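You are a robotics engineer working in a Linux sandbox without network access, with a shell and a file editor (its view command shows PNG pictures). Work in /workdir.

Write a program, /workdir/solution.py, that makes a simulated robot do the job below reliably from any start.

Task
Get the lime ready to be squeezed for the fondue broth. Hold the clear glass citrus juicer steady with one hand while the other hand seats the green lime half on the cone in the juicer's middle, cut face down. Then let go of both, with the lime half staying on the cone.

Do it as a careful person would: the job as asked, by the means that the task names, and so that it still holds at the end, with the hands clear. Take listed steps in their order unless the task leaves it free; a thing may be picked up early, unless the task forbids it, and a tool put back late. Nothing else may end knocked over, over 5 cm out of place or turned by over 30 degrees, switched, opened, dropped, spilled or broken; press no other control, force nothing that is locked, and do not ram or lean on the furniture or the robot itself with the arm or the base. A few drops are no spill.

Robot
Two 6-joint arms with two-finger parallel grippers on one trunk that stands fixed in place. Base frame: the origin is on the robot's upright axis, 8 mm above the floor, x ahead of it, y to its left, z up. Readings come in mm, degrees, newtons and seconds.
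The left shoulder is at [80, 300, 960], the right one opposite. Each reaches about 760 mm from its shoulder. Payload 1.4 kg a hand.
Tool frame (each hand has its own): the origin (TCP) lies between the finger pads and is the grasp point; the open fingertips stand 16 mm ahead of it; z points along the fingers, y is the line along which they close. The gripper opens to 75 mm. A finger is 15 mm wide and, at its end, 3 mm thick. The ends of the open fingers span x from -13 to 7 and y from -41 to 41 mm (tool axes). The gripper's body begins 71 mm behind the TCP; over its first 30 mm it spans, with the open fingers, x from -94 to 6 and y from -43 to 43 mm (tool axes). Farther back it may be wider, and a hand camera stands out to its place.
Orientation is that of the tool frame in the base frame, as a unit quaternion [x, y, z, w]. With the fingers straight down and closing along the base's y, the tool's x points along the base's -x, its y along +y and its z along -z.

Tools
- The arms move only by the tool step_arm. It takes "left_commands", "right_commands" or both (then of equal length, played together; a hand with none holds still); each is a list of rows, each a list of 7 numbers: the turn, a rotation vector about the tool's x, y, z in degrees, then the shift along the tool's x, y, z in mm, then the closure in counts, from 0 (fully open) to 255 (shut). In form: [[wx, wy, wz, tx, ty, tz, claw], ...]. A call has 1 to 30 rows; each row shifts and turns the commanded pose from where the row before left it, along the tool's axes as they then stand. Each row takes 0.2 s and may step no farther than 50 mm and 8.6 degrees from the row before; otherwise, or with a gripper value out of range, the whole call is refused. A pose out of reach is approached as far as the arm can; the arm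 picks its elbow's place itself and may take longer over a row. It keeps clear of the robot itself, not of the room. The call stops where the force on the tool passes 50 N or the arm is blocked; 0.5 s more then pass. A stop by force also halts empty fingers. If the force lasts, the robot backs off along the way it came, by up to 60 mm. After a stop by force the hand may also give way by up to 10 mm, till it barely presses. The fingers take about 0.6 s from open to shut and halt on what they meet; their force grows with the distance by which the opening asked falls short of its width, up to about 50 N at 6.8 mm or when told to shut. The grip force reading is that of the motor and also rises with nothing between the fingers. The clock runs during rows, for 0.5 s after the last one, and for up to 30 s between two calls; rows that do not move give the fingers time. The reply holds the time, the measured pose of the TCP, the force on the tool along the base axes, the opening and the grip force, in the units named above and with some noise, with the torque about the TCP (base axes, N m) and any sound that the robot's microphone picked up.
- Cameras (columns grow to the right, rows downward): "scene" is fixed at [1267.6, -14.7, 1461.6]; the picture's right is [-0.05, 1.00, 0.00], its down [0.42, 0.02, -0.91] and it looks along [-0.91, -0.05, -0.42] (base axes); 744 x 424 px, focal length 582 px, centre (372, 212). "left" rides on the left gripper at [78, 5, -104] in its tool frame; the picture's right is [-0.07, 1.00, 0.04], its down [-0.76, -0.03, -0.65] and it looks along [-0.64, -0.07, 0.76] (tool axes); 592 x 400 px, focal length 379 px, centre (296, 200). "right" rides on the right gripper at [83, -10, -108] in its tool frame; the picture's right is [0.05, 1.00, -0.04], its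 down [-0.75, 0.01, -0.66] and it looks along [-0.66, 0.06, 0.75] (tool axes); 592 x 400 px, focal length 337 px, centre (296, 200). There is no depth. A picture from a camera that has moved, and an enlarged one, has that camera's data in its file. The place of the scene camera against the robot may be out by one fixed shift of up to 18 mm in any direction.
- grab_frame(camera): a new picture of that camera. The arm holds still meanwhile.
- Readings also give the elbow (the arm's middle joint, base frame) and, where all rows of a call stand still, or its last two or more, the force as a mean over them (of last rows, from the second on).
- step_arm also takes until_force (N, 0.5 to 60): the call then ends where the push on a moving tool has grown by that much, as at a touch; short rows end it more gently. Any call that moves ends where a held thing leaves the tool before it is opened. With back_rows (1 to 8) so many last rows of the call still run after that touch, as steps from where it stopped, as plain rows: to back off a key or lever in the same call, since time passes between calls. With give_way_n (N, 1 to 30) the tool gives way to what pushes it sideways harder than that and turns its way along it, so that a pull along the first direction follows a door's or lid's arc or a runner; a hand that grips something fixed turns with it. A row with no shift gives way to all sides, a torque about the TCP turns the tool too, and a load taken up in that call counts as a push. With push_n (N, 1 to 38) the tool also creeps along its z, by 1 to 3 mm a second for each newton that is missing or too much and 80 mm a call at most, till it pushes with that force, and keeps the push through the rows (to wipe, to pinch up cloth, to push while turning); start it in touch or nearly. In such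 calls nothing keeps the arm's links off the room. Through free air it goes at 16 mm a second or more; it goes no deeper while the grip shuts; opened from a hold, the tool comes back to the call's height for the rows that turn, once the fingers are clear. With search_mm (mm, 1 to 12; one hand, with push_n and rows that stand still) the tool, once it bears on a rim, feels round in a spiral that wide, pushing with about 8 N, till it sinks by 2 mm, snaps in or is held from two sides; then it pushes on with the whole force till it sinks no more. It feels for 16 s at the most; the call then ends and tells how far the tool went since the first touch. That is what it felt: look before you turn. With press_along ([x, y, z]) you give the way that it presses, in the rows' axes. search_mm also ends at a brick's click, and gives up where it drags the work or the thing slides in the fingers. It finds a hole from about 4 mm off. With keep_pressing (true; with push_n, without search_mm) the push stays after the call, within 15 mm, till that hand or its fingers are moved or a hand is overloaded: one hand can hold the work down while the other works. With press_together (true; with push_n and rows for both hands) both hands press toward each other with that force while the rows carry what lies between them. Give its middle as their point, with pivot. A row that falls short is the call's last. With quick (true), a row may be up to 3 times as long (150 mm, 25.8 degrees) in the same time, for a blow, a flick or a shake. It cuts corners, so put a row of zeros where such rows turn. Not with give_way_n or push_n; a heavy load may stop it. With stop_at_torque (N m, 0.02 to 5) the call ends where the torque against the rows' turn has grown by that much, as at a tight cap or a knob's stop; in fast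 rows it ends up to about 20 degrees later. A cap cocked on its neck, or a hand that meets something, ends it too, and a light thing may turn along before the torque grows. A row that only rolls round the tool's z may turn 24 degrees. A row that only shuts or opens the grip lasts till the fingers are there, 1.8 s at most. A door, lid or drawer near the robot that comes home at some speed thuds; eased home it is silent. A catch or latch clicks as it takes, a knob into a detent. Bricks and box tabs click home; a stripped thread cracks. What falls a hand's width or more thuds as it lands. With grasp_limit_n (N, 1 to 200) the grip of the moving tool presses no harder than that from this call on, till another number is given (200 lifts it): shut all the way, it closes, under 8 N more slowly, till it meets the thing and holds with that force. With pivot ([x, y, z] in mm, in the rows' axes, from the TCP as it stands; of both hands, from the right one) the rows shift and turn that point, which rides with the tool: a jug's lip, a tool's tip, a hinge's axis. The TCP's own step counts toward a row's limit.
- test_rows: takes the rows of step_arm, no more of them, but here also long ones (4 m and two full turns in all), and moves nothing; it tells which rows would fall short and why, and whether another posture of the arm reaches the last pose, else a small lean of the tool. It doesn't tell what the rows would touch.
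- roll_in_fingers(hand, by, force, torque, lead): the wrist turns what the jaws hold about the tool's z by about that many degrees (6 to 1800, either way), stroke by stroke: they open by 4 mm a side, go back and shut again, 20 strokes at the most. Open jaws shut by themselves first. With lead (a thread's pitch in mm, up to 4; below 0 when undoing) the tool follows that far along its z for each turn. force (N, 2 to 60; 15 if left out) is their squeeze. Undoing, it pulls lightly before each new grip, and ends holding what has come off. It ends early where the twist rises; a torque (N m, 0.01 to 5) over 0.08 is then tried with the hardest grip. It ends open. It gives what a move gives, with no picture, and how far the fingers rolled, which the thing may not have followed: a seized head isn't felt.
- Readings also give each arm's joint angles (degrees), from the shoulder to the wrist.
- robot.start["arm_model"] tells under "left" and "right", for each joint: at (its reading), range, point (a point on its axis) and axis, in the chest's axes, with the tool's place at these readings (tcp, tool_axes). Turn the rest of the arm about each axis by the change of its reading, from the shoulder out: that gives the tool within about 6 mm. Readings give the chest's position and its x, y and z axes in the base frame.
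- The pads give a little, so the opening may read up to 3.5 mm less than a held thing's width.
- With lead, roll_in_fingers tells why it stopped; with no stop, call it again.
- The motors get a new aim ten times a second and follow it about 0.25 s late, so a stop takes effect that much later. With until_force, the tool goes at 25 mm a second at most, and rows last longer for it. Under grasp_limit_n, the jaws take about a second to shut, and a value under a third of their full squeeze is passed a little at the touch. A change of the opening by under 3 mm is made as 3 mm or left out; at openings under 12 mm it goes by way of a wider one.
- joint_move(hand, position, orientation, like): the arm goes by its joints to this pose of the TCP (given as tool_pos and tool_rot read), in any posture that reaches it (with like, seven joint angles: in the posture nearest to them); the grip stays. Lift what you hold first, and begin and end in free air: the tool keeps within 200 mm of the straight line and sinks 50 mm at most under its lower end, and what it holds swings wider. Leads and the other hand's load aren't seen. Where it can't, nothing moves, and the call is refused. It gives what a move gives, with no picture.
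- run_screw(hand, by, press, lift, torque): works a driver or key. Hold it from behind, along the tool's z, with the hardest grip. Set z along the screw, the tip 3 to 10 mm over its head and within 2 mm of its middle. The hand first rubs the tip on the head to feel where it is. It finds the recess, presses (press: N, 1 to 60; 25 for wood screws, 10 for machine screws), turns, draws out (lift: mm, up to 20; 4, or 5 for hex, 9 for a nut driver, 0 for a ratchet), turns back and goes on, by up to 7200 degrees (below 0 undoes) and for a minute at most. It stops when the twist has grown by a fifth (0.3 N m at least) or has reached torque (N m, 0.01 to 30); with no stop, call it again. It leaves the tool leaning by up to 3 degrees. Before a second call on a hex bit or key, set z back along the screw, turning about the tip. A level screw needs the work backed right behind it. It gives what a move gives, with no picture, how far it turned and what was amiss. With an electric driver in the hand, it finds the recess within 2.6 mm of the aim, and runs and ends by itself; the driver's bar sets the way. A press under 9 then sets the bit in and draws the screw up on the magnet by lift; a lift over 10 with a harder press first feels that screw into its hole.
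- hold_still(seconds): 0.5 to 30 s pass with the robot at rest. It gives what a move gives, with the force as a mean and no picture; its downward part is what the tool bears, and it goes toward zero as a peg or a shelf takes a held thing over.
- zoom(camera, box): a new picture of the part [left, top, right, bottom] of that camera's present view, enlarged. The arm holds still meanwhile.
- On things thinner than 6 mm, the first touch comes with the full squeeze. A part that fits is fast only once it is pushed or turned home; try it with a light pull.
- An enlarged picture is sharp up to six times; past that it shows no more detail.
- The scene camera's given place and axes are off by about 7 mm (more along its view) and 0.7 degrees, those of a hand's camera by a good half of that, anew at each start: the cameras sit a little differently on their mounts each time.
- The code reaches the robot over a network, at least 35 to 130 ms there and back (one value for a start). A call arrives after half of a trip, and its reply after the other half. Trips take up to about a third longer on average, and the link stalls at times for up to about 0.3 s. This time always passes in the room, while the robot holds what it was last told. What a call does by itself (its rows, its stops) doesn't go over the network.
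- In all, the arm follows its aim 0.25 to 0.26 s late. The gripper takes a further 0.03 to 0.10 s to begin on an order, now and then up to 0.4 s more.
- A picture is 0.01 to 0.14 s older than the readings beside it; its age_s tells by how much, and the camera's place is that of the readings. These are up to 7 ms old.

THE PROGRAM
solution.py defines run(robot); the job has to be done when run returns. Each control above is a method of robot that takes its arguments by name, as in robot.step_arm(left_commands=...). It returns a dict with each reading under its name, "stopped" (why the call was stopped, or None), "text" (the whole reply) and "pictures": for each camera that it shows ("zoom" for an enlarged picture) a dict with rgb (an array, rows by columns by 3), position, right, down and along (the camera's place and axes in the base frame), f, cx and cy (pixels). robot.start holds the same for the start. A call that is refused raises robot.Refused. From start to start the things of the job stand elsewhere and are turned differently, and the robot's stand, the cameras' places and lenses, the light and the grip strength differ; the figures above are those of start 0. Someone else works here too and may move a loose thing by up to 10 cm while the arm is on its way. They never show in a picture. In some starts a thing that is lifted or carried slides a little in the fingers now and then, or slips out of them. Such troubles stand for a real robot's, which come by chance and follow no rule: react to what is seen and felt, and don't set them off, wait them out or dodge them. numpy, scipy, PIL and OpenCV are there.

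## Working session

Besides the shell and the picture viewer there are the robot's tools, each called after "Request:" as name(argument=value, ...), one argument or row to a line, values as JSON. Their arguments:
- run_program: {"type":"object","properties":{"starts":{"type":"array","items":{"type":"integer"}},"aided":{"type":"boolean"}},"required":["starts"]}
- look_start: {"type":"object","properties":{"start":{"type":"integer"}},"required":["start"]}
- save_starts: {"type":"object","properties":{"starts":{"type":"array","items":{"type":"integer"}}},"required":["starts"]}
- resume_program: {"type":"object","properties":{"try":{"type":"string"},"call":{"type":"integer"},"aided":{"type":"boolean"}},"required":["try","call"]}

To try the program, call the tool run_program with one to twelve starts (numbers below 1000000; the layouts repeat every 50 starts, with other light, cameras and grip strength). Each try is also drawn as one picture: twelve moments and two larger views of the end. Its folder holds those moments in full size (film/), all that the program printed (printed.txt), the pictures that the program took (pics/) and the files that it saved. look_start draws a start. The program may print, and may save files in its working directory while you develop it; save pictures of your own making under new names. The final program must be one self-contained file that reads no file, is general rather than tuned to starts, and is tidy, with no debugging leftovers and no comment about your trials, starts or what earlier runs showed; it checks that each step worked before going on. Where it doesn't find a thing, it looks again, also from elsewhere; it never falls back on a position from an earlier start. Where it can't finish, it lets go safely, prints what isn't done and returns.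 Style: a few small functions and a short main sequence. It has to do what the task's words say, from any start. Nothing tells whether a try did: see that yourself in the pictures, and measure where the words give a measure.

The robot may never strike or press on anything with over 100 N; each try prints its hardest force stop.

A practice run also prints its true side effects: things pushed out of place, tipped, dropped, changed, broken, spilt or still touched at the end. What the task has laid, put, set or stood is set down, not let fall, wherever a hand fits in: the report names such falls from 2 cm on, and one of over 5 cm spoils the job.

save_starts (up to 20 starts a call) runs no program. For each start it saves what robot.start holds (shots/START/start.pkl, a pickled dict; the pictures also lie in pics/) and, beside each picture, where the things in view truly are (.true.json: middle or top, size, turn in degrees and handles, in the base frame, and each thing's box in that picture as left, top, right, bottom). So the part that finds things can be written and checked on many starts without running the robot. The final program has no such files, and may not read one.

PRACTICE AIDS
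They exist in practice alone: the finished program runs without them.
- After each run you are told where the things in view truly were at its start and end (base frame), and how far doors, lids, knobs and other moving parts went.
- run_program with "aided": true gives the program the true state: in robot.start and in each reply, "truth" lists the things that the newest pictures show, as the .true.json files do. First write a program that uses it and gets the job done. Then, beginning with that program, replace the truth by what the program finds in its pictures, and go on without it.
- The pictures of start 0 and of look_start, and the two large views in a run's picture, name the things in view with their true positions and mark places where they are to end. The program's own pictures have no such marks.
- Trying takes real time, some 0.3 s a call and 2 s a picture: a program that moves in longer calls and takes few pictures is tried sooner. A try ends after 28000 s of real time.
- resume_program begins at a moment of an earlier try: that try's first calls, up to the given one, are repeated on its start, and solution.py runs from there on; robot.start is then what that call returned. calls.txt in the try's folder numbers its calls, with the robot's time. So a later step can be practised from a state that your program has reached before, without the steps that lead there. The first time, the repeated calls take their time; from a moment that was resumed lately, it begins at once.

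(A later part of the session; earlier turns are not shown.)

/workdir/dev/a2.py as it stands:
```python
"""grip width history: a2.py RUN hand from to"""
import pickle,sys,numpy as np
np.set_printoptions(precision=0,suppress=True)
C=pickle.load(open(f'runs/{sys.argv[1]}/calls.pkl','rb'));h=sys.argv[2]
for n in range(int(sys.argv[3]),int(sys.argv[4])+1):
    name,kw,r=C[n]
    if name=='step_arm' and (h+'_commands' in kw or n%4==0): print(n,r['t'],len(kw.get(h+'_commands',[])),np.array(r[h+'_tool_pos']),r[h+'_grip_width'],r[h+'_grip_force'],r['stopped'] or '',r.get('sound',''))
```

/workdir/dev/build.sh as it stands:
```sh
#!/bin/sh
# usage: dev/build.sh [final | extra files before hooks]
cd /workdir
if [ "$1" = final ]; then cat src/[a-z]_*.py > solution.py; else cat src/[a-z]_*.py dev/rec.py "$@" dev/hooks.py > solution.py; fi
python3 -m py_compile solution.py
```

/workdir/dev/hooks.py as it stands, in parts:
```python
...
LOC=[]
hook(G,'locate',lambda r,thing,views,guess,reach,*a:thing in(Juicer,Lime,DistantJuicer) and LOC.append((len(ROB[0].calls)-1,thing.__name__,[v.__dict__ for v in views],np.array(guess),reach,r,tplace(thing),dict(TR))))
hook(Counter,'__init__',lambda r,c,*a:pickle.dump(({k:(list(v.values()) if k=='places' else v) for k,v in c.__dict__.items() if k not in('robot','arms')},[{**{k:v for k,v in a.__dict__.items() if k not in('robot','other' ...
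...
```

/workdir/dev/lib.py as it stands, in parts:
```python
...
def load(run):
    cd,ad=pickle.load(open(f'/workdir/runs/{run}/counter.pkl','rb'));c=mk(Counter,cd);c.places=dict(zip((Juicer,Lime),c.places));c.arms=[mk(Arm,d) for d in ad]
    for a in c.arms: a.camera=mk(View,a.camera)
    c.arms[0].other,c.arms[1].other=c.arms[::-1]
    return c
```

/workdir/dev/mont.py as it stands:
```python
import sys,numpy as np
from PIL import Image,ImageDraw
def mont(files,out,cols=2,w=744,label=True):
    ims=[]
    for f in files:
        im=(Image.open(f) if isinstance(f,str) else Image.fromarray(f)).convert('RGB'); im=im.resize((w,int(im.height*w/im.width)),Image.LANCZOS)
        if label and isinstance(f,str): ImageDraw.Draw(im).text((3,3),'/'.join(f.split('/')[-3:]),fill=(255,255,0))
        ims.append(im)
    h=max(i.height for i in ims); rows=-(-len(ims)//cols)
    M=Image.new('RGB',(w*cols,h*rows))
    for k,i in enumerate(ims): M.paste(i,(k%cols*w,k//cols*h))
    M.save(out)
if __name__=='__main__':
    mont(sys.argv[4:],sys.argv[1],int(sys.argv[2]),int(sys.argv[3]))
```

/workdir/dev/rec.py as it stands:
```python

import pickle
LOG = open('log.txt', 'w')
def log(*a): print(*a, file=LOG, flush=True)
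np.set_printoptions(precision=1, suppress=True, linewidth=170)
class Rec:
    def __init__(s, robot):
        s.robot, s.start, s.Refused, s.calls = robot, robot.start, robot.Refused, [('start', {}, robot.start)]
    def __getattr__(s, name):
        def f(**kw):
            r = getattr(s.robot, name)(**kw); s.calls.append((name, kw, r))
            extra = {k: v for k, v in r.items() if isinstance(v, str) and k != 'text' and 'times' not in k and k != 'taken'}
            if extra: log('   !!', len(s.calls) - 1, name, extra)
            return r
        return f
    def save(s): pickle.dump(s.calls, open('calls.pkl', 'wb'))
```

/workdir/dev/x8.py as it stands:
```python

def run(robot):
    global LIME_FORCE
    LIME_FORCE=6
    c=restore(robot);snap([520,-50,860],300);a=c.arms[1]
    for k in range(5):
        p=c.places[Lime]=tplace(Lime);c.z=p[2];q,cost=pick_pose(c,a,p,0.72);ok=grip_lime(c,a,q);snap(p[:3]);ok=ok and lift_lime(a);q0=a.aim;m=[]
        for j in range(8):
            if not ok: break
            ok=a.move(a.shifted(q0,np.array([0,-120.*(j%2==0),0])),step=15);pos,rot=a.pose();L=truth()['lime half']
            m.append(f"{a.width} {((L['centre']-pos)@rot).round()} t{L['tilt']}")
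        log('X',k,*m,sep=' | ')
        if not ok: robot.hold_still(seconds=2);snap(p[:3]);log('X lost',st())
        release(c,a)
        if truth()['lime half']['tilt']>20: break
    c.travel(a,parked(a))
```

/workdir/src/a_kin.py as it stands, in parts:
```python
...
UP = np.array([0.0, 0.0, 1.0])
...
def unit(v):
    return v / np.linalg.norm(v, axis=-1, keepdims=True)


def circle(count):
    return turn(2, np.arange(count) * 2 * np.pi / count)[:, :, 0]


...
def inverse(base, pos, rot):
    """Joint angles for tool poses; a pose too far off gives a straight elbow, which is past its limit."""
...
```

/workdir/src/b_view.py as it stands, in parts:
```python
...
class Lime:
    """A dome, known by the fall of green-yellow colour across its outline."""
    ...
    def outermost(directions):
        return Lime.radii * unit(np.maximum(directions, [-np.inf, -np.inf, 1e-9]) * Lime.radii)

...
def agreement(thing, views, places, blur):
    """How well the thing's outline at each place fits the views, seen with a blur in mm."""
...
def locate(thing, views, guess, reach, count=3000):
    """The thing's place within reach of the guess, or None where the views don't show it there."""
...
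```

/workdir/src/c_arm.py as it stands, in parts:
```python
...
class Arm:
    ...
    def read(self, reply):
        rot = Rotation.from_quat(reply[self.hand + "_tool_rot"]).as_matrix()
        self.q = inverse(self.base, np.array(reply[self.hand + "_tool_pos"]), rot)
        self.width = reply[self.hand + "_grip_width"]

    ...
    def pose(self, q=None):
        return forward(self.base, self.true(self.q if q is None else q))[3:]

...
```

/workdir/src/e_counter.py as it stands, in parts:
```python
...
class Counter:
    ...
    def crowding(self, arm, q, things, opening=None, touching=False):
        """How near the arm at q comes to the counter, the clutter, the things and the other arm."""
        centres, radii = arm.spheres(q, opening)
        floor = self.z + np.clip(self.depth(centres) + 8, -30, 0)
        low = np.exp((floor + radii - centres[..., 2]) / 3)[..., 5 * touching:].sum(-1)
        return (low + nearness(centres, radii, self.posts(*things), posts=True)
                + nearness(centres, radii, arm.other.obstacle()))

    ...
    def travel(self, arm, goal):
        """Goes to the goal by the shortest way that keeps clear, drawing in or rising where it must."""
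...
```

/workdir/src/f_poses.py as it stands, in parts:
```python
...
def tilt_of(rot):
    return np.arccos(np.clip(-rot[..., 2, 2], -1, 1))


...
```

Request:
resume_program(
  try="030_start31",
  call=77,
  aided=true,
)

```text
start 31: the program ran to its end; ended at 94 s after 14 calls; force stops 0; side effects: none; picture: runs/031_start31/film.png
truly, at the start (base frame, mm): glass citrus juicer middle [454.0, 77.0, 861.0], turned -27.0 degrees; lime half middle [538.0, -105.0, 853.0], turned 76.0 degrees; juicer cone top [450.0, 69.0, 864.0], turned 112.0 degrees; four zone key middle [414.0, 324.0, 842.0], slid to -0.0 (shut 0.0, open 1.0); three zone key middle [414.0, 367.0, 842.0], slid to -0.0 (shut 0.0, open 1.0); two zone key middle [414.0, 409.0, 842.0], slid to -0.0 (shut 0.0, open 1.0); wooden spoon middle [493.0, -443.0, 845.0], turned -6.0 degrees; lemongrass stalk middle [623.0, -236.0, 842.0], turned -4.0 degrees; lemongrass stalk middle [650.0, -319.0, 842.0], turned 19.0 degrees; small garnish bowl middle [671.0, -388.0, 855.0], turned -90.0 degrees; saucepan middle [678.0, 368.0, 892.0], turned 151.0 degrees; spring onion middle [680.0, 69.0, 866.0], turned -97.0 degrees; fondue pot middle [512.0, -655.0, 886.0], turned -70.0 degrees; spring onion middle [715.0, 46.0, 866.0], turned -98.0 degrees; spring onion leaf middle [723.0, -55.0, 862.0], turned to 0.0 degrees (shut -70.0, open 70.0); spring onion leaf middle [747.0, -71.0, 866.0], turned to -0.1 degrees (shut -70.0, open 70.0)
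truly, at the end (base frame, mm): glass citrus juicer middle [454.0, 77.0, 861.0], turned -27.0 degrees; lime half middle [532.0, -170.0, 853.0], turned 89.0 degrees; juicer cone top [450.0, 69.0, 864.0], turned 112.0 degrees; lemongrass stalk middle [623.0, -236.0, 842.0], turned -4.0 degrees; spring onion leaf middle [723.0, -55.0, 862.0], turned to 0.0 degrees (shut -70.0, open 70.0); spring onion leaf middle [732.0, -49.0, 861.0], turned to 0.0 degrees (shut -70.0, open 70.0); lemongrass stalk middle [650.0, -319.0, 842.0], turned 19.0 degrees; spring onion leaf middle [747.0, -71.0, 866.0], turned to -0.1 degrees (shut -70.0, open 70.0); spring onion leaf middle [754.0, -66.0, 861.0], turned to -0.1 degrees (shut -70.0, open 70.0); spring onion leaf middle [764.0, -69.0, 867.0], turned to -0.1 degrees (shut -70.0, open 70.0); spring onion leaf middle [768.0, -43.0, 862.0], turned to 0.0 degrees (shut -70.0, open 70.0); spring onion middle [680.0, 69.0, 866.0], turned -97.0 degrees; spring onion middle [715.0, 46.0, 866.0], turned -98.0 degrees; oak chopping board middle [783.0, -17.0, 848.0], turned -97.0 degrees; small garnish bowl middle [671.0, -388.0, 855.0], turned -90.0 degrees; wooden spoon middle [493.0, -443.0, 845.0], turned -6.0 degrees
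truly, parts that move: four zone key slides from 0 (shut) to 1 (open) mm: -0 at the start, -0 to -0 on the way, -0 at the end; three zone key slides from 0 (shut) to 1 (open) mm: -0 at the start, -0 to -0 on the way, -0 at the end; two zone key slides from 0 (shut) to 1 (open) mm: -0 at the start, -0 to -0 on the way, -0 at the end; spring onion leaf turns from -70 (shut) to 70 (open) degrees: 0 at the start, 0 to 0 on the way, 0 at the end; spring onion leaf turns from -70 (shut) to 70 (open) degrees: -0.1 at the start, -0.1 to -0.1 on the way, -0.1 at the end; spring onion leaf turns from -70 (shut) to 70 (open) degrees: 0 at the start, 0 to 0 on the way, 0 at the end; spring onion leaf turns from -70 (shut) to 70 (open) degrees: -0.1 at the start, -0.1 to -0.1 on the way, -0.1 at the end; spring onion leaf turns from -70 (shut) to 70 (open) degrees: -0.1 at the start, -0.1 to -0.1 on the way, -0.1 at the end
CRASH
```

```bash
cd /workdir && grep -h "^X\|!!\|Error" runs/031*/log.txt | cut -c1-330
```

```text
   !! 14 step_arm {'stopped': 'stopped in row 7 (right hand): the held thing left the tool; the commanded pose is now the measured one', 'stopped in row 7 (right hand)': 'the held thing left the tool; the commanded pose is now the measured one'}
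TypeError: log() got an unexpected keyword argument 'sep'
```

```bash
cd /workdir && sed -i "s/,sep=' | '//" dev/x8.py; dev/build.sh dev/res.py dev/x8.py
```

```text
(no output)
```

Request:
resume_program(
  try="030_start31",
  call=77,
  aided=true,
)

```text
start 31: the program ran to its end; ended at 263 s after 110 calls; force stops 0; side effects: none; picture: runs/032_start31/film.png
truly, at the start (base frame, mm): glass citrus juicer middle [454.0, 77.0, 861.0], turned -27.0 degrees; lime half middle [538.0, -105.0, 853.0], turned 76.0 degrees; juicer cone top [450.0, 69.0, 864.0], turned 112.0 degrees; four zone key middle [414.0, 324.0, 842.0], slid to -0.0 (shut 0.0, open 1.0); three zone key middle [414.0, 367.0, 842.0], slid to -0.0 (shut 0.0, open 1.0); two zone key middle [414.0, 409.0, 842.0], slid to -0.0 (shut 0.0, open 1.0); wooden spoon middle [493.0, -443.0, 845.0], turned -6.0 degrees; lemongrass stalk middle [623.0, -236.0, 842.0], turned -4.0 degrees; lemongrass stalk middle [650.0, -319.0, 842.0], turned 19.0 degrees; small garnish bowl middle [671.0, -388.0, 855.0], turned -90.0 degrees; saucepan middle [678.0, 368.0, 892.0], turned 151.0 degrees; spring onion middle [680.0, 69.0, 866.0], turned -97.0 degrees; fondue pot middle [512.0, -655.0, 886.0], turned -70.0 degrees; spring onion middle [715.0, 46.0, 866.0], turned -98.0 degrees; spring onion leaf middle [723.0, -55.0, 862.0], turned to 0.0 degrees (shut -70.0, open 70.0); spring onion leaf middle [747.0, -71.0, 866.0], turned to -0.1 degrees (shut -70.0, open 70.0)
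truly, at the end (base frame, mm): glass citrus juicer middle [454.0, 77.0, 861.0], turned -27.0 degrees; lime half middle [520.0, -509.0, 853.0], turned 92.0 degrees; juicer cone top [450.0, 69.0, 864.0], turned 112.0 degrees; wooden spoon middle [493.0, -445.0, 845.0], turned -6.0 degrees
truly, parts that move: four zone key slides from 0 (shut) to 1 (open) mm: -0 at the start, -0 to -0 on the way, -0 at the end; three zone key slides from 0 (shut) to 1 (open) mm: -0 at the start, -0 to -0 on the way, -0 at the end; two zone key slides from 0 (shut) to 1 (open) mm: -0 at the start, -0 to -0 on the way, -0 at the end; spring onion leaf turns from -70 (shut) to 70 (open) degrees: 0 at the start, 0 to 0 on the way, 0 at the end; spring onion leaf turns from -70 (shut) to 70 (open) degrees: -0.1 at the start, -0.1 to -0.1 on the way, -0.1 at the end; top utensil unit drawer slides from 0 (shut) to 445 (open) mm: 0 at the start, 0 to 0 on the way, 0 at the end; spring onion leaf turns from -70 (shut) to 70 (open) degrees: 0 at the start, 0 to 0 on the way, 0 at the end; spring onion leaf turns from -70 (shut) to 70 (open) degrees: -0.1 at the start, -0.1 to -0.1 on the way, -0.1 at the end
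```

```bash
cd /workdir && grep -h "^X\|!!\|Error" runs/032*/log.txt | cut -c1-260; python3 dev/a2.py 032_start31 right 8 16
```

```text
   !! 19 step_arm {'stopped': 'stopped in row 6 (right hand): the held thing left the tool; the commanded pose is now the measured one', 'stopped in row 6 (right hand)': 'the held thing left the tool; the commanded pose is now the measured one'}
X 0 42.6 [ 3.  1. -0.] t2 42.6 [ 2. -2. -1.] t0 42.6 [ 2.  0. -0.] t1 42.6 [ 2. -2. -1.] t0 42.6 [ 2.  0. -0.] t1 42.6 [ 2. -2. -1.] t0 14.1 [22. 14. 13.] t0
X lost L-J [  82. -240.    0.] tiltL 0 J [450.  69. 838.] 0
X 1 43.5 [ 1. -0. -0.] t0 43.5 [-0. -2. -0.] t0 43.5 [ 1. -1. -0.] t0 43.5 [-0. -3. -1.] t0 42.6 [ 3.  0. -0.] t3 42.6 [ 2. -2. -0.] t2 42.6 [3. 0. 0.] t3 42.6 [ 2. -2. -1.] t2
   !! 68 step_arm {'stopped': 'stopped in row 9 (right hand): the held thing left the tool; the commanded pose is now the measured one', 'stopped in row 9 (right hand)': 'the held thing left the tool; the commanded pose is now the measured one'}
X 2 42.2 [ 2. -1. -0.] t2 41.9 [ 3. -2. -1.] t2 41.9 [ 4. -0.  0.] t3 41.9 [ 4. -2. -1.] t2 22.1 [22.  9. 15.] t0
X lost L-J [  79. -352.    0.] tiltL 0 J [450.  69. 838.] 0
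   !! 84 step_arm {'stopped': 'stopped in row 9 (right hand): the held thing left the tool; the commanded pose is now the measured one', 'stopped in row 9 (right hand)': 'the held thing left the tool; the commanded pose is now the measured one'}
X 3 26.9 [19. -0. 22.] t0
X lost L-J [  77. -471.    0.] tiltL 0 J [450.  69. 838.] 0
   !! 104 step_arm {'stopped': 'stopped in row 9 (right hand): the held thing left the tool; the commanded pose is now the measured one', 'stopped in row 9 (right hand)': 'the held thing left the tool; the commanded pose is now the measured one'}
X 4 42.2 [ 5.  1. -1.] t4 42.6 [ 3. -3.  0.] t4 42.2 [ 4.  1. -0.] t3 42.6 [ 4. -3. -0.] t4 14.4 [25.  4. 15.] t0
X lost L-J [  70. -578.    0.] tiltL 0 J [450.  69. 838.] 0
8 81.7 4 [ 536. -100.  865.] 74.9 0.0  
9 86.9 10 [ 537. -101.  864.] 42.6 8.6  
12 88.9 6 [ 534. -102.  880.] 42.6 8.8  
13 91.3 9 [ 537. -224.  885.] 42.6 8.9  
14 93.8 9 [ 534. -103.  892.] 42.6 8.6  
15 96.2 9 [ 537. -224.  884.] 42.6 9.0  
16 98.6 9 [ 536. -102.  894.] 42.6 8.7  
```

```bash
cd /workdir; cat > dev/a3.py <<'EOF'
"""juicer pose changes over a run"""
import pickle,sys,glob,numpy as np
for pre in sys.argv[1:]:
  for d in sorted(glob.glob(f'runs/{pre}*')):
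    o=[];last=None
    for n,(name,kw,r) in enumerate(pickle.load(open(d+'/calls.pkl','rb'))):
        T={t['name']:t for t in r.get('truth',[])}
        if 'glass citrus juicer' in T and 'juicer cone' in T:
            J=T['glass citrus juicer'];s=np.array([*T['juicer cone']['top'][:2],J['yaw'],J['tilt']],int)
            if last is not None and abs(s-last).max()>1:
                h='left' if 'left_commands' in kw else 'right';o.append(f"{n}{h[0] if name=='step_arm' else ''}/w{r.get(h+'_grip_width',0):.0f}:"+','.join(map(str,s-last)))
            if last is None or abs(s-last).max()>1: last=s
    print(d[5:],*o)
EOF
python3 dev/a3.py 029 030 | cut -c1-300; python3 dev/mont.py /tmp/m.png 2 640 $(ls runs/030_start22/pics/*zoom.png | tail -5 | sed -n '1p;3p;4p;5p')
```

```text
029_start14 140r/w26:-1,3,1,0 148l/w46:3,-3,0,0
029_start23 112r/w5:3,-1,-3,0 114r/w6:3,2,2,0
029_start27 193r/w46:3,3,3,0
029_start6 138r/w6:-12,-6,11,0
029_start8 141r/w5:-12,1,10,0 143r/w5:3,3,1,0 150l/w47:2,-1,0,0 152l/w47:5,-3,-2,0
029_start9 110r/w70:2,1,-1,0 113r/w6:-21,8,20,0
030_start18 125l/w29:-5,-7,0,2 126l/w29:-1,1,1,-2
030_start20
030_start21 110l/w5:7,8,-2,0
030_start22 129r/w70:22,28,2,0 139r/w6:-28,-28,36,0 151l/w46:-2,5,1,0
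030_start24 157l/w6:-1,-3,1,0 162r/w49:1,-1,2,0
030_start28
030_start29 110l/w5:4,3,1,0 120r/w46:5,5,1,0
030_start30 110l/w5:2,-3,4,0 124r/w42:1,2,0,0
030_start31 111l/w5:5,-3,3,0
030_start32 112l/w6:1,-1,-358,0
030_start9 180r/w6:-20,4,17,0 192r/w30:-3,0,0,0 194l/w47:-18,5,0,0 277r/w46:3,4,2,0 281l/w29:2,0,0,0 282r/w46:-35,-26,-2,0
```

View /tmp/m.png

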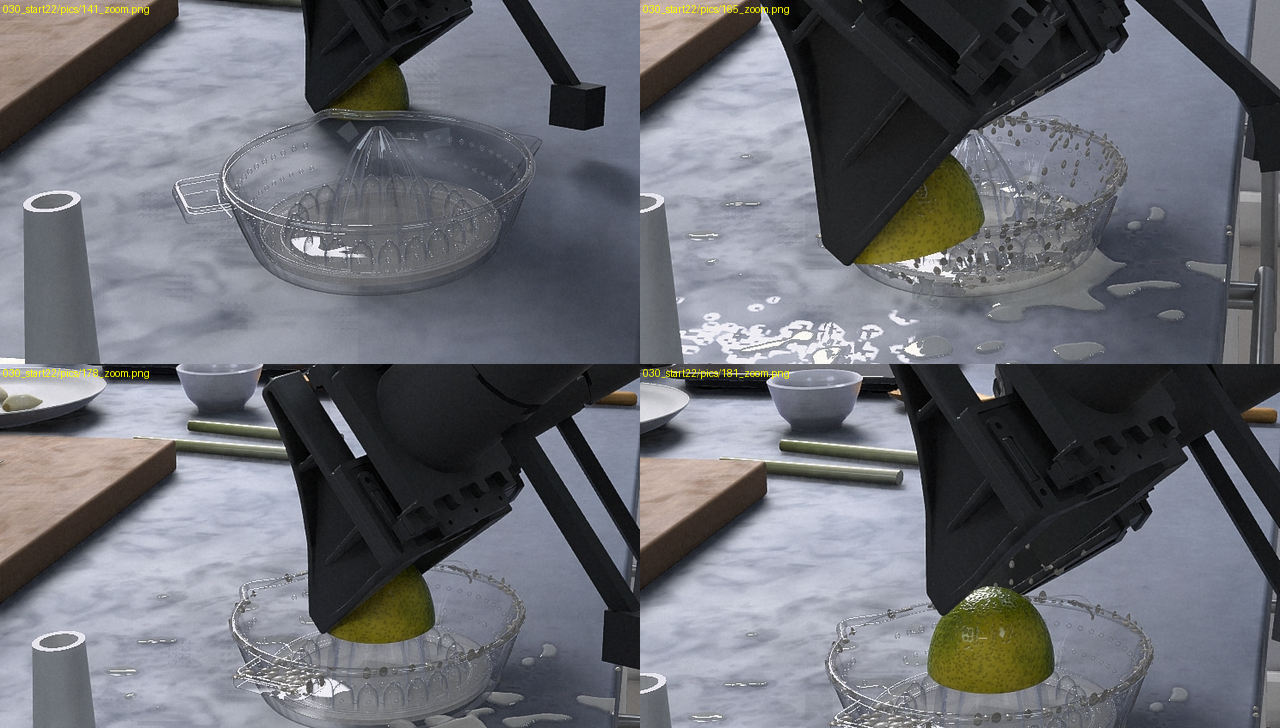

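```bash
cd /workdir && cat > dev/a4.py <<'EOF'
"""commanded path vs juicer: a4.py RUN hand from to"""
import glob,pickle,sys
exec(''.join(open(f).read() for f in sorted(glob.glob('src/[a-z]_*.py'))))
np.set_printoptions(precision=0,suppress=True,linewidth=200)
def load(run):
    C=pickle.load(open(f'runs/{run}/calls.pkl','rb'));cd,ad=pickle.load(open(f'runs/{run}/counter.pkl','rb'))
    def mk(k,d): o=k.__new__(k);o.__dict__.update(d);return o
    c=mk(Counter,cd);c.places=dict(zip((Juicer,Lime),c.places));c.arms=[mk(Arm,d) for d in ad]
    for a in c.arms: a.camera=mk(View,a.camera)
    c.arms[0].other,c.arms[1].other=c.arms[::-1];return C,c
if __name__=='__main__':
    C,c=load(sys.argv[1]);h=sys.argv[2];a=c.arms[h=='right'];T={}
    p=np.array(C[0][2][h+'_tool_pos']);R=Rotation.from_quat(C[0][2][h+'_tool_rot'])
    for n,(name,kw,r) in enumerate(C):
        Q=[]
        for w in kw.get(h+'_commands',[]): p=p+R.apply(w[3:6]);R=R*Rotation.from_rotvec(w[:3],degrees=True);Q.append(inverse(a.base,p,R.as_matrix()))
        if Q and int(sys.argv[3])<=n<=int(sys.argv[4]):
            J=np.array([*T['juicer cone']['top'][:2],T['glass citrus juicer']['foot_top_z'][0]]);a.read(r)
            print(n,len(Q),'aim',*[a.pose(q)[0]-J for q in Q[::-3][:4][::-1]],'is',a.pose()[0]-J,'t%.0f'%np.degrees(tilt_of(a.pose()[1])),np.degrees(Q[-1]),np.degrees(a.q-Q[-1])*10,'REACH'*('out of reach' in r['text']))
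        if Q and (r['stopped'] or 'out of reach' in r['text']): p=np.array(r[h+'_tool_pos']);R=Rotation.from_quat(r[h+'_tool_rot'])
        for t in r.get('truth',[]): T[t['name']]=t
EOF
python3 dev/a4.py 030_start22 right 127 139; grep -v "_pose\|seating" runs/030_start22/log.txt | sed -n '/^127/,/^140/p' | cut -c1-150; grep rim_pose runs/030_start22/log.txt | tail -1;  python3 dev/a4.py 029_start9 right 108 113
```

```text
127 1 aim [-40. -67.  87.] is [-39. -68.  93.] t89 [ 57.  68.  30.  -7. -58. -64.] [ -3.   2. -20.  17.   1.   0.] 
129 23 aim [-10. -77.  59.] [ -6. -73.  64.] [ -4. -70.  73.] [ -4. -68.  82.] is [ -2. -67.  72.] t68 [ 43.  59.  25.  27. -18.  34.] [ 0.  5. 10. -9. -2. -1.] 
130 6 aim [-26. -96.  65.] [-26. -96.  60.] is [-26. -96.  65.] t66 [ 43.  60.  26.  27. -18.  34.] [  0.   1. -11.   4.  -0.  -0.] 
131 3 aim [-26. -96.  55.] is [-25. -96.  56.] t66 [ 43.  61.  26.  27. -18.  35.] [ -0.   9. -21.  11.   2.  -1.] 
132 3 aim [-26. -96.  57.] is [-25. -95.  52.] t66 [ 43.  60.  26.  27. -18.  35.] [ 0.  3.  3. -6. -1. -0.] 
133 3 aim [-26. -97.  61.] is [-25. -96.  51.] t65 [ 43.  60.  26.  27. -18.  35.] [ 0.  5.  9. -9. -2. -1.] 
134 3 aim [-27. -97.  65.] is [-25. -96.  52.] t65 [ 43.  60.  26.  28. -18.  35.] [-0.  8.  8. -7. -1. -0.] 
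135 3 aim [-27. -97.  69.] is [-26. -97.  60.] t66 [ 43.  59.  26.  28. -18.  35.] [-0.  2. 13. -9. -1. -0.] 
136 8 aim [-27. -97.  58.] [-26. -96.  43.] [-26. -96.  38.] is [-26. -96.  43.] t65 [ 43.  61.  29.  26. -18.  35.] [ 0. -9.  9. -7. -0.  0.] 
137 3 aim [-26. -96.  33.] is [-26. -96.  41.] t64 [ 43.  61.  29.  27. -18.  35.] [ -0.   2. -18.  10.   2.   1.] 
138 3 aim [-25. -96.  31.] is [-25. -96.  37.] t64 [ 43.  61.  29.  26. -18.  35.] [-1. -3. -4.  1.  2.  0.] 
139 10 aim [-25. -96.  31.] [-25. -96.  31.] [-25. -96.  31.] [-25. -96.  31.] is [-23. -96.  40.] t65 [ 43.  61.  29.  26. -18.  35.] [ -0.   1. -12.  -1.  -4.   0.] 
128 rim_pose right cost 1.31 tilt 64 slope 27 q4 -18 q5 35
108 19 aim [ -6. -59. 101.] [ -4. -61. 104.] [ -3. -65. 111.] [ -3. -66.  79.] is [ -4. -65.  88.] t65 [30. 55. 29. 27. -6. 29.] [ 1. -7.  1. -4. -1. -2.] 
109 6 aim [ -3. -66.  62.] [ -3. -66.  56.] is [ -4. -65.  55.] t62 [30. 55. 32. 27. -6. 29.] [ 1.  2. -4.  4. -0. -1.] 
110 6 aim [ -3. -66.  40.] [ -3. -66.  34.] is [ -5. -64.  37.] t60 [30. 55. 36. 25. -6. 29.] [ 2.  0. -6.  5.  1. -0.] 
111 3 aim [ -4. -68.  32.] is [ -6. -64.  37.] t60 [30. 55. 36. 25. -6. 30.] [ 4. -1. -6.  4.  0. -1.] 
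112 3 aim [ -3. -70.  31.] is [ -5. -68.  35.] t60 [30. 55. 36. 25. -6. 30.] [ 2. -1. -6.  4.  0. -1.] 
113 10 aim [ -3. -70.  31.] [ -3. -70.  31.] [ -3. -70.  31.] [ -3. -70.  31.] is [ -4. -68.  33.] t60 [30. 55. 36. 25. -6. 30.] [  1.   5. -15.   8.  -2.   2.] 
```

```bash
cd /workdir && cat > /tmp/t.py <<'EOF'
exec(open('dev/a4.py').read().split("if __name")[0])
C,c=load('030_start22');l,a=c.arms
L=pickle.load(open('runs/030_start22/loc.pkl','rb'));c.places[Juicer]=[x for x in L if x[0]==128][-1][5];c.z=c.places[Juicer][2];J=c.places[Juicer][:3];print(J)
c.places[Lime]=[x for x in L if x[0]<128 and x[1]=='Lime'][-1][5];print(c.places[Lime][:3]-J)
a.read(C[129][2]);goal=a.q;a.read(C[127][2]);l.read(C[127][2]);a.aim=a.q;a.opening=70;l.opening=0;l.holding=Lime
def mv(*st,**k):
    prev=a.aim
    for s in st:
        P=np.linspace(prev,s,8);print(np.degrees(s),(a.pose(P)[0]-J)[:,2],c.crowding(a,P,[Juicer,Lime]).round(1).tolist(),c.crowding(a,P,[Juicer]).round(1).tolist());prev=s
a.move=mv;c.travel(a,goal)
EOF
python3 /tmp/t.py
```

```text
[582. 224. 971.]
[  43. -194.    2.]
[ 57.  68.  25. -11. -58. -66.] [ 90.  95. 100. 105. 110. 115. 120. 125.] [0.2, 0.1, 0.0, 0.0, 0.0, 0.0, 0.0, 0.0] [0.2, 0.1, 0.0, 0.0, 0.0, 0.0, 0.0, 0.0]
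[ 43.  56.  29.  23. -18.  34.] [125. 121. 116. 111. 107. 104. 102. 104.] [0.0, 0.0, 0.0, 0.0, 0.0, 0.0, 0.0, 0.0] [0.0, 0.0, 0.0, 0.0, 0.0, 0.0, 0.0, 0.0]
[ 43.  60.  26.  26. -18.  34.] [104.  99.  94.  89.  84.  79.  74.  69.] [0.0, 0.0, 0.0, 0.0, 0.0, 0.0, 0.0, 0.0] [0.0, 0.0, 0.0, 0.0, 0.0, 0.0, 0.0, 0.0]
```

```bash
cd /workdir && cat > dev/a5.py <<'EOF'
"""rim pinch equilibrium: TCP ahead of the centre along the wall, before/after"""
exec(open('dev/a4.py').read().split("if __name")[0])
rows=[]
for pre in sys.argv[1:]:
  for d in sorted(glob.glob(f'runs/{pre}*')):
    C,c=load(d[5:]);T={}
    for n,(name,kw,r) in enumerate(C):
        T0=dict(T)
        for t in r.get('truth',[]): T[t['name']]=t
        if kw.get('grasp_limit_n',9)<5:
            a=c.arms['right_commands' in kw];a.read(r);p,R=a.pose();nrm=unit(R[:,1]*[1,1,0]);tan=np.cross(nrm,UP);tan*=np.sign(tan@R[:,2]);o=[]
            for X in(T0,T): v=p-[*X['juicer cone']['top'][:2],X['glass citrus juicer']['foot_top_z'][0]];s=X['glass citrus juicer']['size'][1]/157;o+=[v@tan,abs(v@nrm)-67.5*s]
            rows.append([np.degrees(np.arctan2(R[2,0],-R[2,2])),np.degrees(np.arcsin(R[2,1])),*o,v[2]-35*s,a.width,T['glass citrus juicer']['yaw']-T0['glass citrus juicer']['yaw'],int(d.split('start')[1])])
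print('pitch slope t0 n0 t1 n1 dz w yaw start');print(np.array(sorted(rows)).round().astype(int))
EOF
python3 dev/a5.py 020 029 030
```

```text
pitch slope t0 n0 t1 n1 dz w yaw start
[[ -61   27  -41   22   -8    0    5    6   36   22]
 [ -60   26   -7    3    6    0   -1    6   11    6]
 [ -58   22    0   -1   -3   -4    6    5   -3   23]
 [ -57   22  -17    0    2    8   -1    6   17    9]
 [ -57   22  -16   -1    3   11   -2    6   20    9]
 [ -57  -22  -11    4   -7    1    5    4   -6   16]
 [ -57   26  -14   -1   -3    3   11    5   10    8]
 [ -56   21   -5    7   -6   10   -1   26    0   14]
 [ -55  -21   -1   -2   -1   -1    0    6    1   27]
 [ -53  -20   -5   -1   -5    1    3    5    1   17]
 [ -53  -21   -3   -4   -5   -3   -2    6 -358   32]
 [ -52  -20   -6    2   -7    2    2    4    0   28]
 [ -52  -20   -4    2   -4    1    2    5    1   11]
 [ -52  -20    2    0   -2   -4   -1    5    3   31]
 [ -51  -20   -5   -2   -4   -2    0    5    0   16]
 [ -51  -20    0   -4   -4   -3    0    5    4   30]
 [ -51  -20   -5   -3   -4   -2    1    5    0   16]
 [ -50  -24   -6    1   -3    1    3    5   -1   12]
 [ -50  -19   -1    0   -1    0    2    4    0    7]
 [ -50  -19   -1   -1   -2    0    2    4    0   20]
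 [ -49  -20   -1    4   -1   -7   -3    5   -2   21]
 [ -49  -19   -4   -3   -4   -3   -2    6    0   13]
 [ -49  -20   -1    1   -2   -3   -6    5    1   29]
 [ -49  -20   -2   -2   -3    1    2    6    1   24]
 [ -47  -19   -6    4   -8    9    2   19    4    3]
 [ -47  -19   -4    3   -3    3    1    5    0    9]
 [ -47  -19   -8   -2   -6    1    0    6   -3   15]
 [ -35  -22   -3    1   -3    1    1    5   -1   18]]
```

```bash
cd /workdir; cat > dev/a6.py <<'EOF'
"""upright vs upturned template on recorded close looks"""
exec(open('dev/a4.py').read().split("if __name")[0])
class Up(Lime):
    sure=0
    @staticmethod
    def outline(eye, places):
        sight = unit(places[:, None, :3] - eye)
        across = unit(np.cross(sight, UP))
        outward = circle(40)[:, :1] * across + circle(40)[:, 1:2] * np.cross(sight, across)
        return (places[:, None, :3] + places[:, None, 3:] * (Lime.radii*UP-Lime.outermost(-outward)))[:, None]
def mk(k,d): o=k.__new__(k);o.__dict__.update(d);return o
rows=[]
for pre in sys.argv[1:]:
  for d in sorted(glob.glob(f'runs/{pre}*/loc.pkl')):
    for n,name,V,guess,reach,r,t,T in pickle.load(open(d,'rb')):
        if name=='Lime' and len(V)==2 and r is not None:
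            V=[mk(View,v) for v in V];u=locate(Up,V,r,np.array([15,15,15,0]));a,b=agreement(Lime,V,r[None],2)[0],agreement(Up,V,u[None],2)[0]
            rows.append([100*b/a,100*a,100*b,T['lime half']['tilt'],int(d.split('start')[1][:-8]),n])
rows=np.array(sorted(rows)).round().astype(int);print(len(rows),np.median(rows,0));print(rows[-16:].tolist());print(rows[rows[:,3]>15].tolist())
EOF
python3 dev/a6.py 018 020 022 029 030
```

```text
Traceback (most recent call last):
  File "/workdir/dev/a6.py", line 17, in <module>
    V=[mk(View,v) for v in V];u=locate(Up,V,r,np.array([15,15,15,0]));a,b=agreement(Lime,V,r[None],2)[0],agreement(Up,V,u[None],2)[0]
                                                                                                                        ~^^^^^^
TypeError: 'NoneType' object is not subscriptable
```

```bash
cd /workdir && sed -i 's/sure=0/sure=-9/' dev/a6.py; sed -i 's/(Lime.radii\*UP-Lime.outermost(-outward))/(Lime.radii*UP-Lime.outermost(-outward))/' dev/a6.py; python3 dev/a6.py 018 020 022 029 030
```

```text
164 [ 71.  70.  50.   0.  15. 138.]
[[-9223372036854775808, 0, 0, 0, 9, 89], [-9223372036854775808, 0, 0, 0, 18, 90], [-9223372036854775808, 0, 0, 0, 20, 88], [98, 47, 46, 139, 9, 149], [99, 41, 40, 139, 9, 221], [100, 44, 44, 139, 9, 136], [115, 42, 48, 103, 31, 138], [1163, 1, 10, 0, 24, 134], [1877, 0, 5, 0, 21, 90], [-9223372036854775808, 0, 0, 0, 22, 83], [-9223372036854775808, 0, 1, 0, 30, 88], [-9223372036854775808, 0, 3, 0, 22, 109], [-9223372036854775808, 0, 0, 0, 28, 90], [-9223372036854775808, 0, 0, 0, 29, 88], [-9223372036854775808, 0, 0, 0, 31, 90], [-9223372036854775808, 0, 0, 0, 32, 90]]
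[[-66187630, 0, 9, 139, 22, 130], [75, 57, 43, 47, 7, 190], [81, 52, 42, 47, 7, 183], [81, 62, 50, 106, 16, 144], [84, 65, 54, 106, 16, 157], [86, 39, 33, 176, 16, 289], [87, 41, 36, 176, 16, 342], [88, 41, 36, 176, 16, 329], [89, 48, 43, 157, 22, 321], [90, 43, 39, 157, 22, 288], [92, 42, 39, 139, 22, 123], [96, 39, 38, 176, 16, 320], [97, 43, 42, 157, 22, 231], [97, 62, 60, 47, 7, 255], [99, 70, 70, 48, 7, 207], [105, 46, 48, 48, 7, 238], [107, 40, 42, 157, 22, 198], [110, 40, 44, 179, 16, 216], [119, 39, 47, 157, 22, 160], [129, 38, 49, 179, 16, 229], [140, 37, 52, 157, 22, 256], [143, 30, 43, 157, 22, 205], [217, 20, 43, 157, 22, 295], [3973, 1, 40, 157, 22, 167], [69, 55, 38, 48, 9, 139], [78, 53, 41, 139, 9, 234], [120, 40, 48, 108, 6, 189], [98, 47, 46, 139, 9, 149], [99, 41, 40, 139, 9, 221], [100, 44, 44, 139, 9, 136], [115, 42, 48, 103, 31, 138]]/workdir/dev/a6.py:18: RuntimeWarning: invalid value encountered in scalar divide
  rows.append([100*b/a,100*a,100*b,T['lime half']['tilt'],int(d.split('start')[1][:-8]),n])
/workdir/dev/a6.py:18: RuntimeWarning: divide by zero encountered in scalar divide
  rows.append([100*b/a,100*a,100*b,T['lime half']['tilt'],int(d.split('start')[1][:-8]),n])
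/workdir/dev/a6.py:19: RuntimeWarning: invalid value encountered in cast
  rows=np.array(sorted(rows)).round().astype(int);print(len(rows),np.median(rows,0));print(rows[-16:].tolist());print(rows[rows[:,3]>15].tolist())
```

```bash
cd /workdir && sed -i 's/V=\[mk(View,v) for v in V\];/V=[mk(View,v) for v in V];Lime.sure=-9;r=locate(Lime,V,np.r_[t[:3],r[3]],np.array([20,20,18,0]));/; s/print(rows\[-16:\].tolist());print(rows\[rows\[:,3\]>15\].tolist())/print(rows[rows[:,3]<=15][-10:].tolist(),np.sort(rows[rows[:,3]<=15][:,1])[:12]);print(rows[rows[:,3]>15][:,[0,1,3]].tolist())/' dev/a6.py; sed -i 's/np.array(guess),reach,r,/np.array(guess),reach,copy.copy(r),/' dev/hooks.py; python3 dev/a6.py 018 020 022 029 030
```

```text
164 [ 72.  72.  52.   0.  15. 138.]
[[84, 55, 46, 0, 9, 221], [84, 76, 64, 0, 13, 88], [85, 60, 51, 2, 18, 139], [85, 49, 41, 0, 9, 164], [85, 67, 57, 0, 6, 108], [90, 71, 64, 0, 3, 90], [92, 66, 60, 0, 3, 117], [96, 59, 57, 0, 3, 110], [97, 71, 69, 2, 3, 166], [103, 66, 68, 2, 3, 140]] [41 49 50 52 52 55 57 57 59 59 60 60]
[[69, 55, 48], [75, 57, 47], [78, 53, 139], [80, 52, 47], [81, 62, 106], [84, 65, 106], [86, 39, 176], [86, 51, 108], [87, 41, 176], [88, 41, 176], [89, 48, 157], [92, 66, 47], [92, 42, 139], [93, 46, 157], [96, 39, 176], [97, 43, 157], [98, 47, 139], [98, 45, 139], [98, 41, 139], [99, 70, 48], [100, 39, 157], [100, 44, 139], [102, 51, 157], [104, 41, 157], [105, 46, 48], [107, 40, 157], [110, 40, 179], [115, 42, 103], [120, 39, 157], [121, 41, 157], [128, 38, 179]]
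```

```bash
cd /workdir && grep -h "locate Juicer 1 " runs/01[89]*/log.txt runs/020*/log.txt | cut -c1-120; python3 - <<'EOF'
import pickle,glob,cv2,numpy as np
ims=[]
for d in sorted(glob.glob('/workdir/runs/020*/loc.pkl')+glob.glob('/workdir/runs/018*/loc.pkl')):
    for n,name,V,*_ in pickle.load(open(d,'rb')):
        if name=='Juicer' and len(V)==1: im=V[0]['rgb'].copy();im[...,0]=np.where(V[0]['free'],im[...,0],im[...,0]//2+70);ims.append(cv2.resize(im,(444,300)));break
ims=(ims*6)[:6];cv2.imwrite('/tmp/m.png',np.vstack([np.hstack(ims[:3]),np.hstack(ims[3:])])[...,::-1])
EOF
```

```text
110 locate Juicer 1 reach 35 0.48 [578.5 107.  956.6  99.8] err [-4.5 -5.  -2.4 -0.2]
114 locate Juicer 1 reach 6 None
114 locate Juicer 1 reach 35 0.41 [503.1 114.9 961.7  98.2] err [-0.9 -0.1  0.7 -0.5]
117 locate Juicer 1 reach 6 0.36 [498.7 113.6 964.7  98.2] err [-5.3 -1.4  3.7 -0.5]
126 locate Juicer 1 reach 35 0.43 [499.7 114.4 962.4  98.2] err [-4.3 -0.6  1.4 -0.5]
129 locate Juicer 1 reach 6 0.36 [496.2 115.1 964.2  98.2] err [-7.8  0.1  3.2 -0.5]
144 locate Juicer 1 reach 35 0.33 [554.3  90.7 875.2  89.4] err [ 9.3 -0.3  5.2 -0.4]
147 locate Juicer 1 reach 6 0.37 [557.   89.9 879.2  89.4] err [12.  -1.1  9.2 -0.4]
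112 locate Juicer 1 reach 35 0.40 [558.3 -51.1 941.5  96.4] err [ 4.3 -0.1  0.5 -0.4]
115 locate Juicer 1 reach 6 0.31 [556.  -46.2 945.5  96.4] err [ 2.   4.8  4.5 -0.4]
142 locate Juicer 1 reach 35 None
145 locate Juicer 1 reach 35 0.28 [378.5 139.9 836.2  85.2] err [-5.5  1.9  4.2 -0.8]
148 locate Juicer 1 reach 6 None
159 locate Juicer 1 reach 6 0.39 [470.2 149.4 840.3  86.2] err [-2.8 -1.6  5.3 -1.1]
160 locate Juicer 1 reach 6 0.30 [481.8  44.1 867.9  88.3] err [-7.2  0.1  3.9 -0.2]
118 locate Juicer 1 reach 6 0.50 [412.2 102.6 824.8  86.7] err [ 3.2 -0.4  0.8  0.7]
159 locate Juicer 1 reach 6 0.41 [495.7 126.8 875.3  89.3] err [-1.3  0.8  1.3 -1.8]
187 locate Juicer 1 reach 6 None
264 locate Juicer 1 reach 6 None
161 locate Juicer 1 reach 6 0.29 [416.9  27.6 840.5  87.1] err [-2.1 -0.4  2.5 -0.1]
119 locate Juicer 1 reach 6 None
160 locate Juicer 1 reach 6 None
```

View /tmp/m.png

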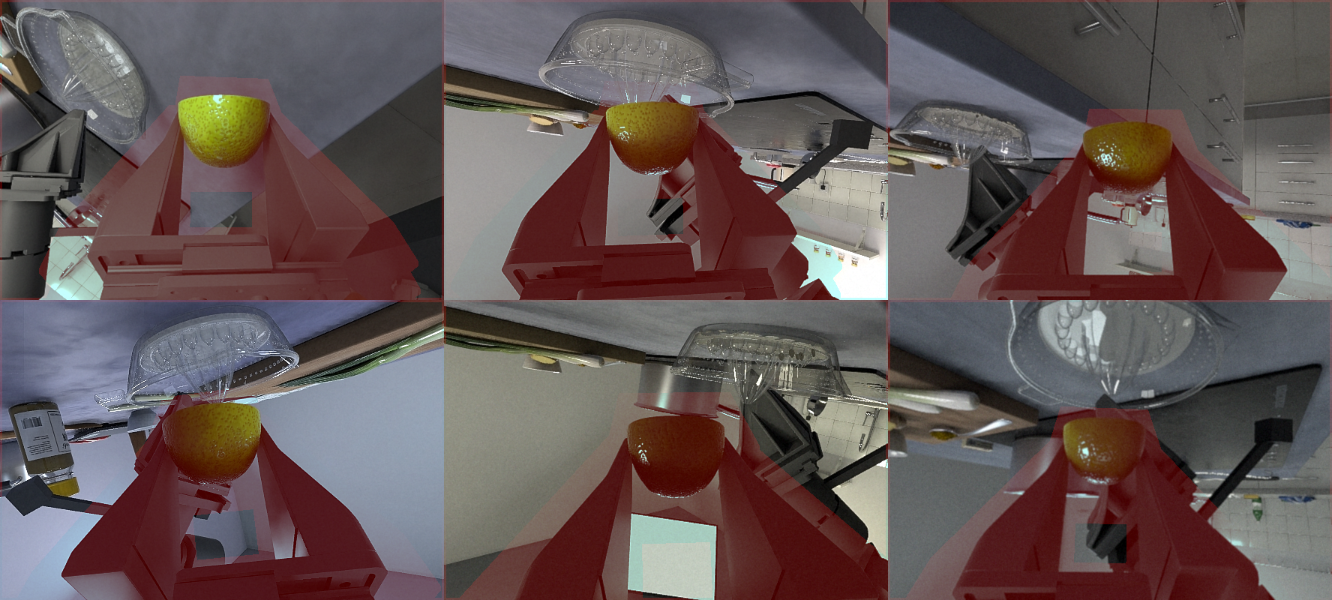

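```bash
cd /workdir && cat > dev/a7.py <<'EOF'
"""jumps of things while no hand is near"""
import pickle,sys,glob,numpy as np
np.set_printoptions(precision=0,suppress=True);N=0
for pre in sys.argv[1:]:
  for d in sorted(glob.glob(f'runs/{pre}*/calls.pkl')):
    last={};o=[];N+=1;P=None
    for n,(name,kw,r) in enumerate(pickle.load(open(d,'rb'))):
        P0=P
        if 'left_tool_pos' in r: P=np.array([r['left_tool_pos'],r['right_tool_pos']])
        for t in r.get('truth',[]):
            if 'centre' not in t: continue
            p=np.array(t['centre'],float);k=t['name']
            if k in('lime half','glass citrus juicer'):
                if k in last and np.linalg.norm(p-last[k])>25:
                    g=np.linalg.norm(P0-last[k],axis=1).min()
                    if g>(60 if k[0]=='l' else 0): o.append(f'{k[0]}@{n} {(p-last[k])[:2]} d{g:.0f}>{np.linalg.norm(P-last[k],axis=1).min():.0f}')
                last[k]=p
    if o: print(d[5:-10],*o)
print(N)
EOF
python3 dev/a7.py 018 02 03
```

```text
018_start3 l@84 [ -1. -57.] d97>72
018_start5 l@84 [-37. -77.] d116>57
020_start11 l@90 [ 48. -31.] d114>66
020_start12 l@91 [-81.  -3.] d118>53
020_start15 l@89 [-85.   5.] d106>56
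020_start17 l@91 [ 9. 46.] d91>51 l@92 [ 8. 51.] d68>67
020_start7 l@91 [-20.  45.] d79>51 l@92 [-17.  36.] d71>71 g@197 [  8. -40.] d50>57 g@245 [35.  2.] d38>52
022_start19 l@84 [41. 61.] d123>55
022_start23 l@157 [62. 20.] d122>77
022_start9 l@85 [-26. -66.] d67>67
025_start22 g@18 [-20. -22.] d64>65 g@20 [-30. -28.] d65>71 g@22 [22. 23.] d65>79 g@24 [25. 25.] d65>79
027_start22 g@69 [89. 43.] d81>80
030_start22 g@129 [22. 29.] d116>88 g@139 [-33. -24.] d105>105
030_start24 l@89 [17. 67.] d85>44
030_start9 g@282 [-35. -26.] d63>405 l@305 [ 75. -56.] d60>62
48
```

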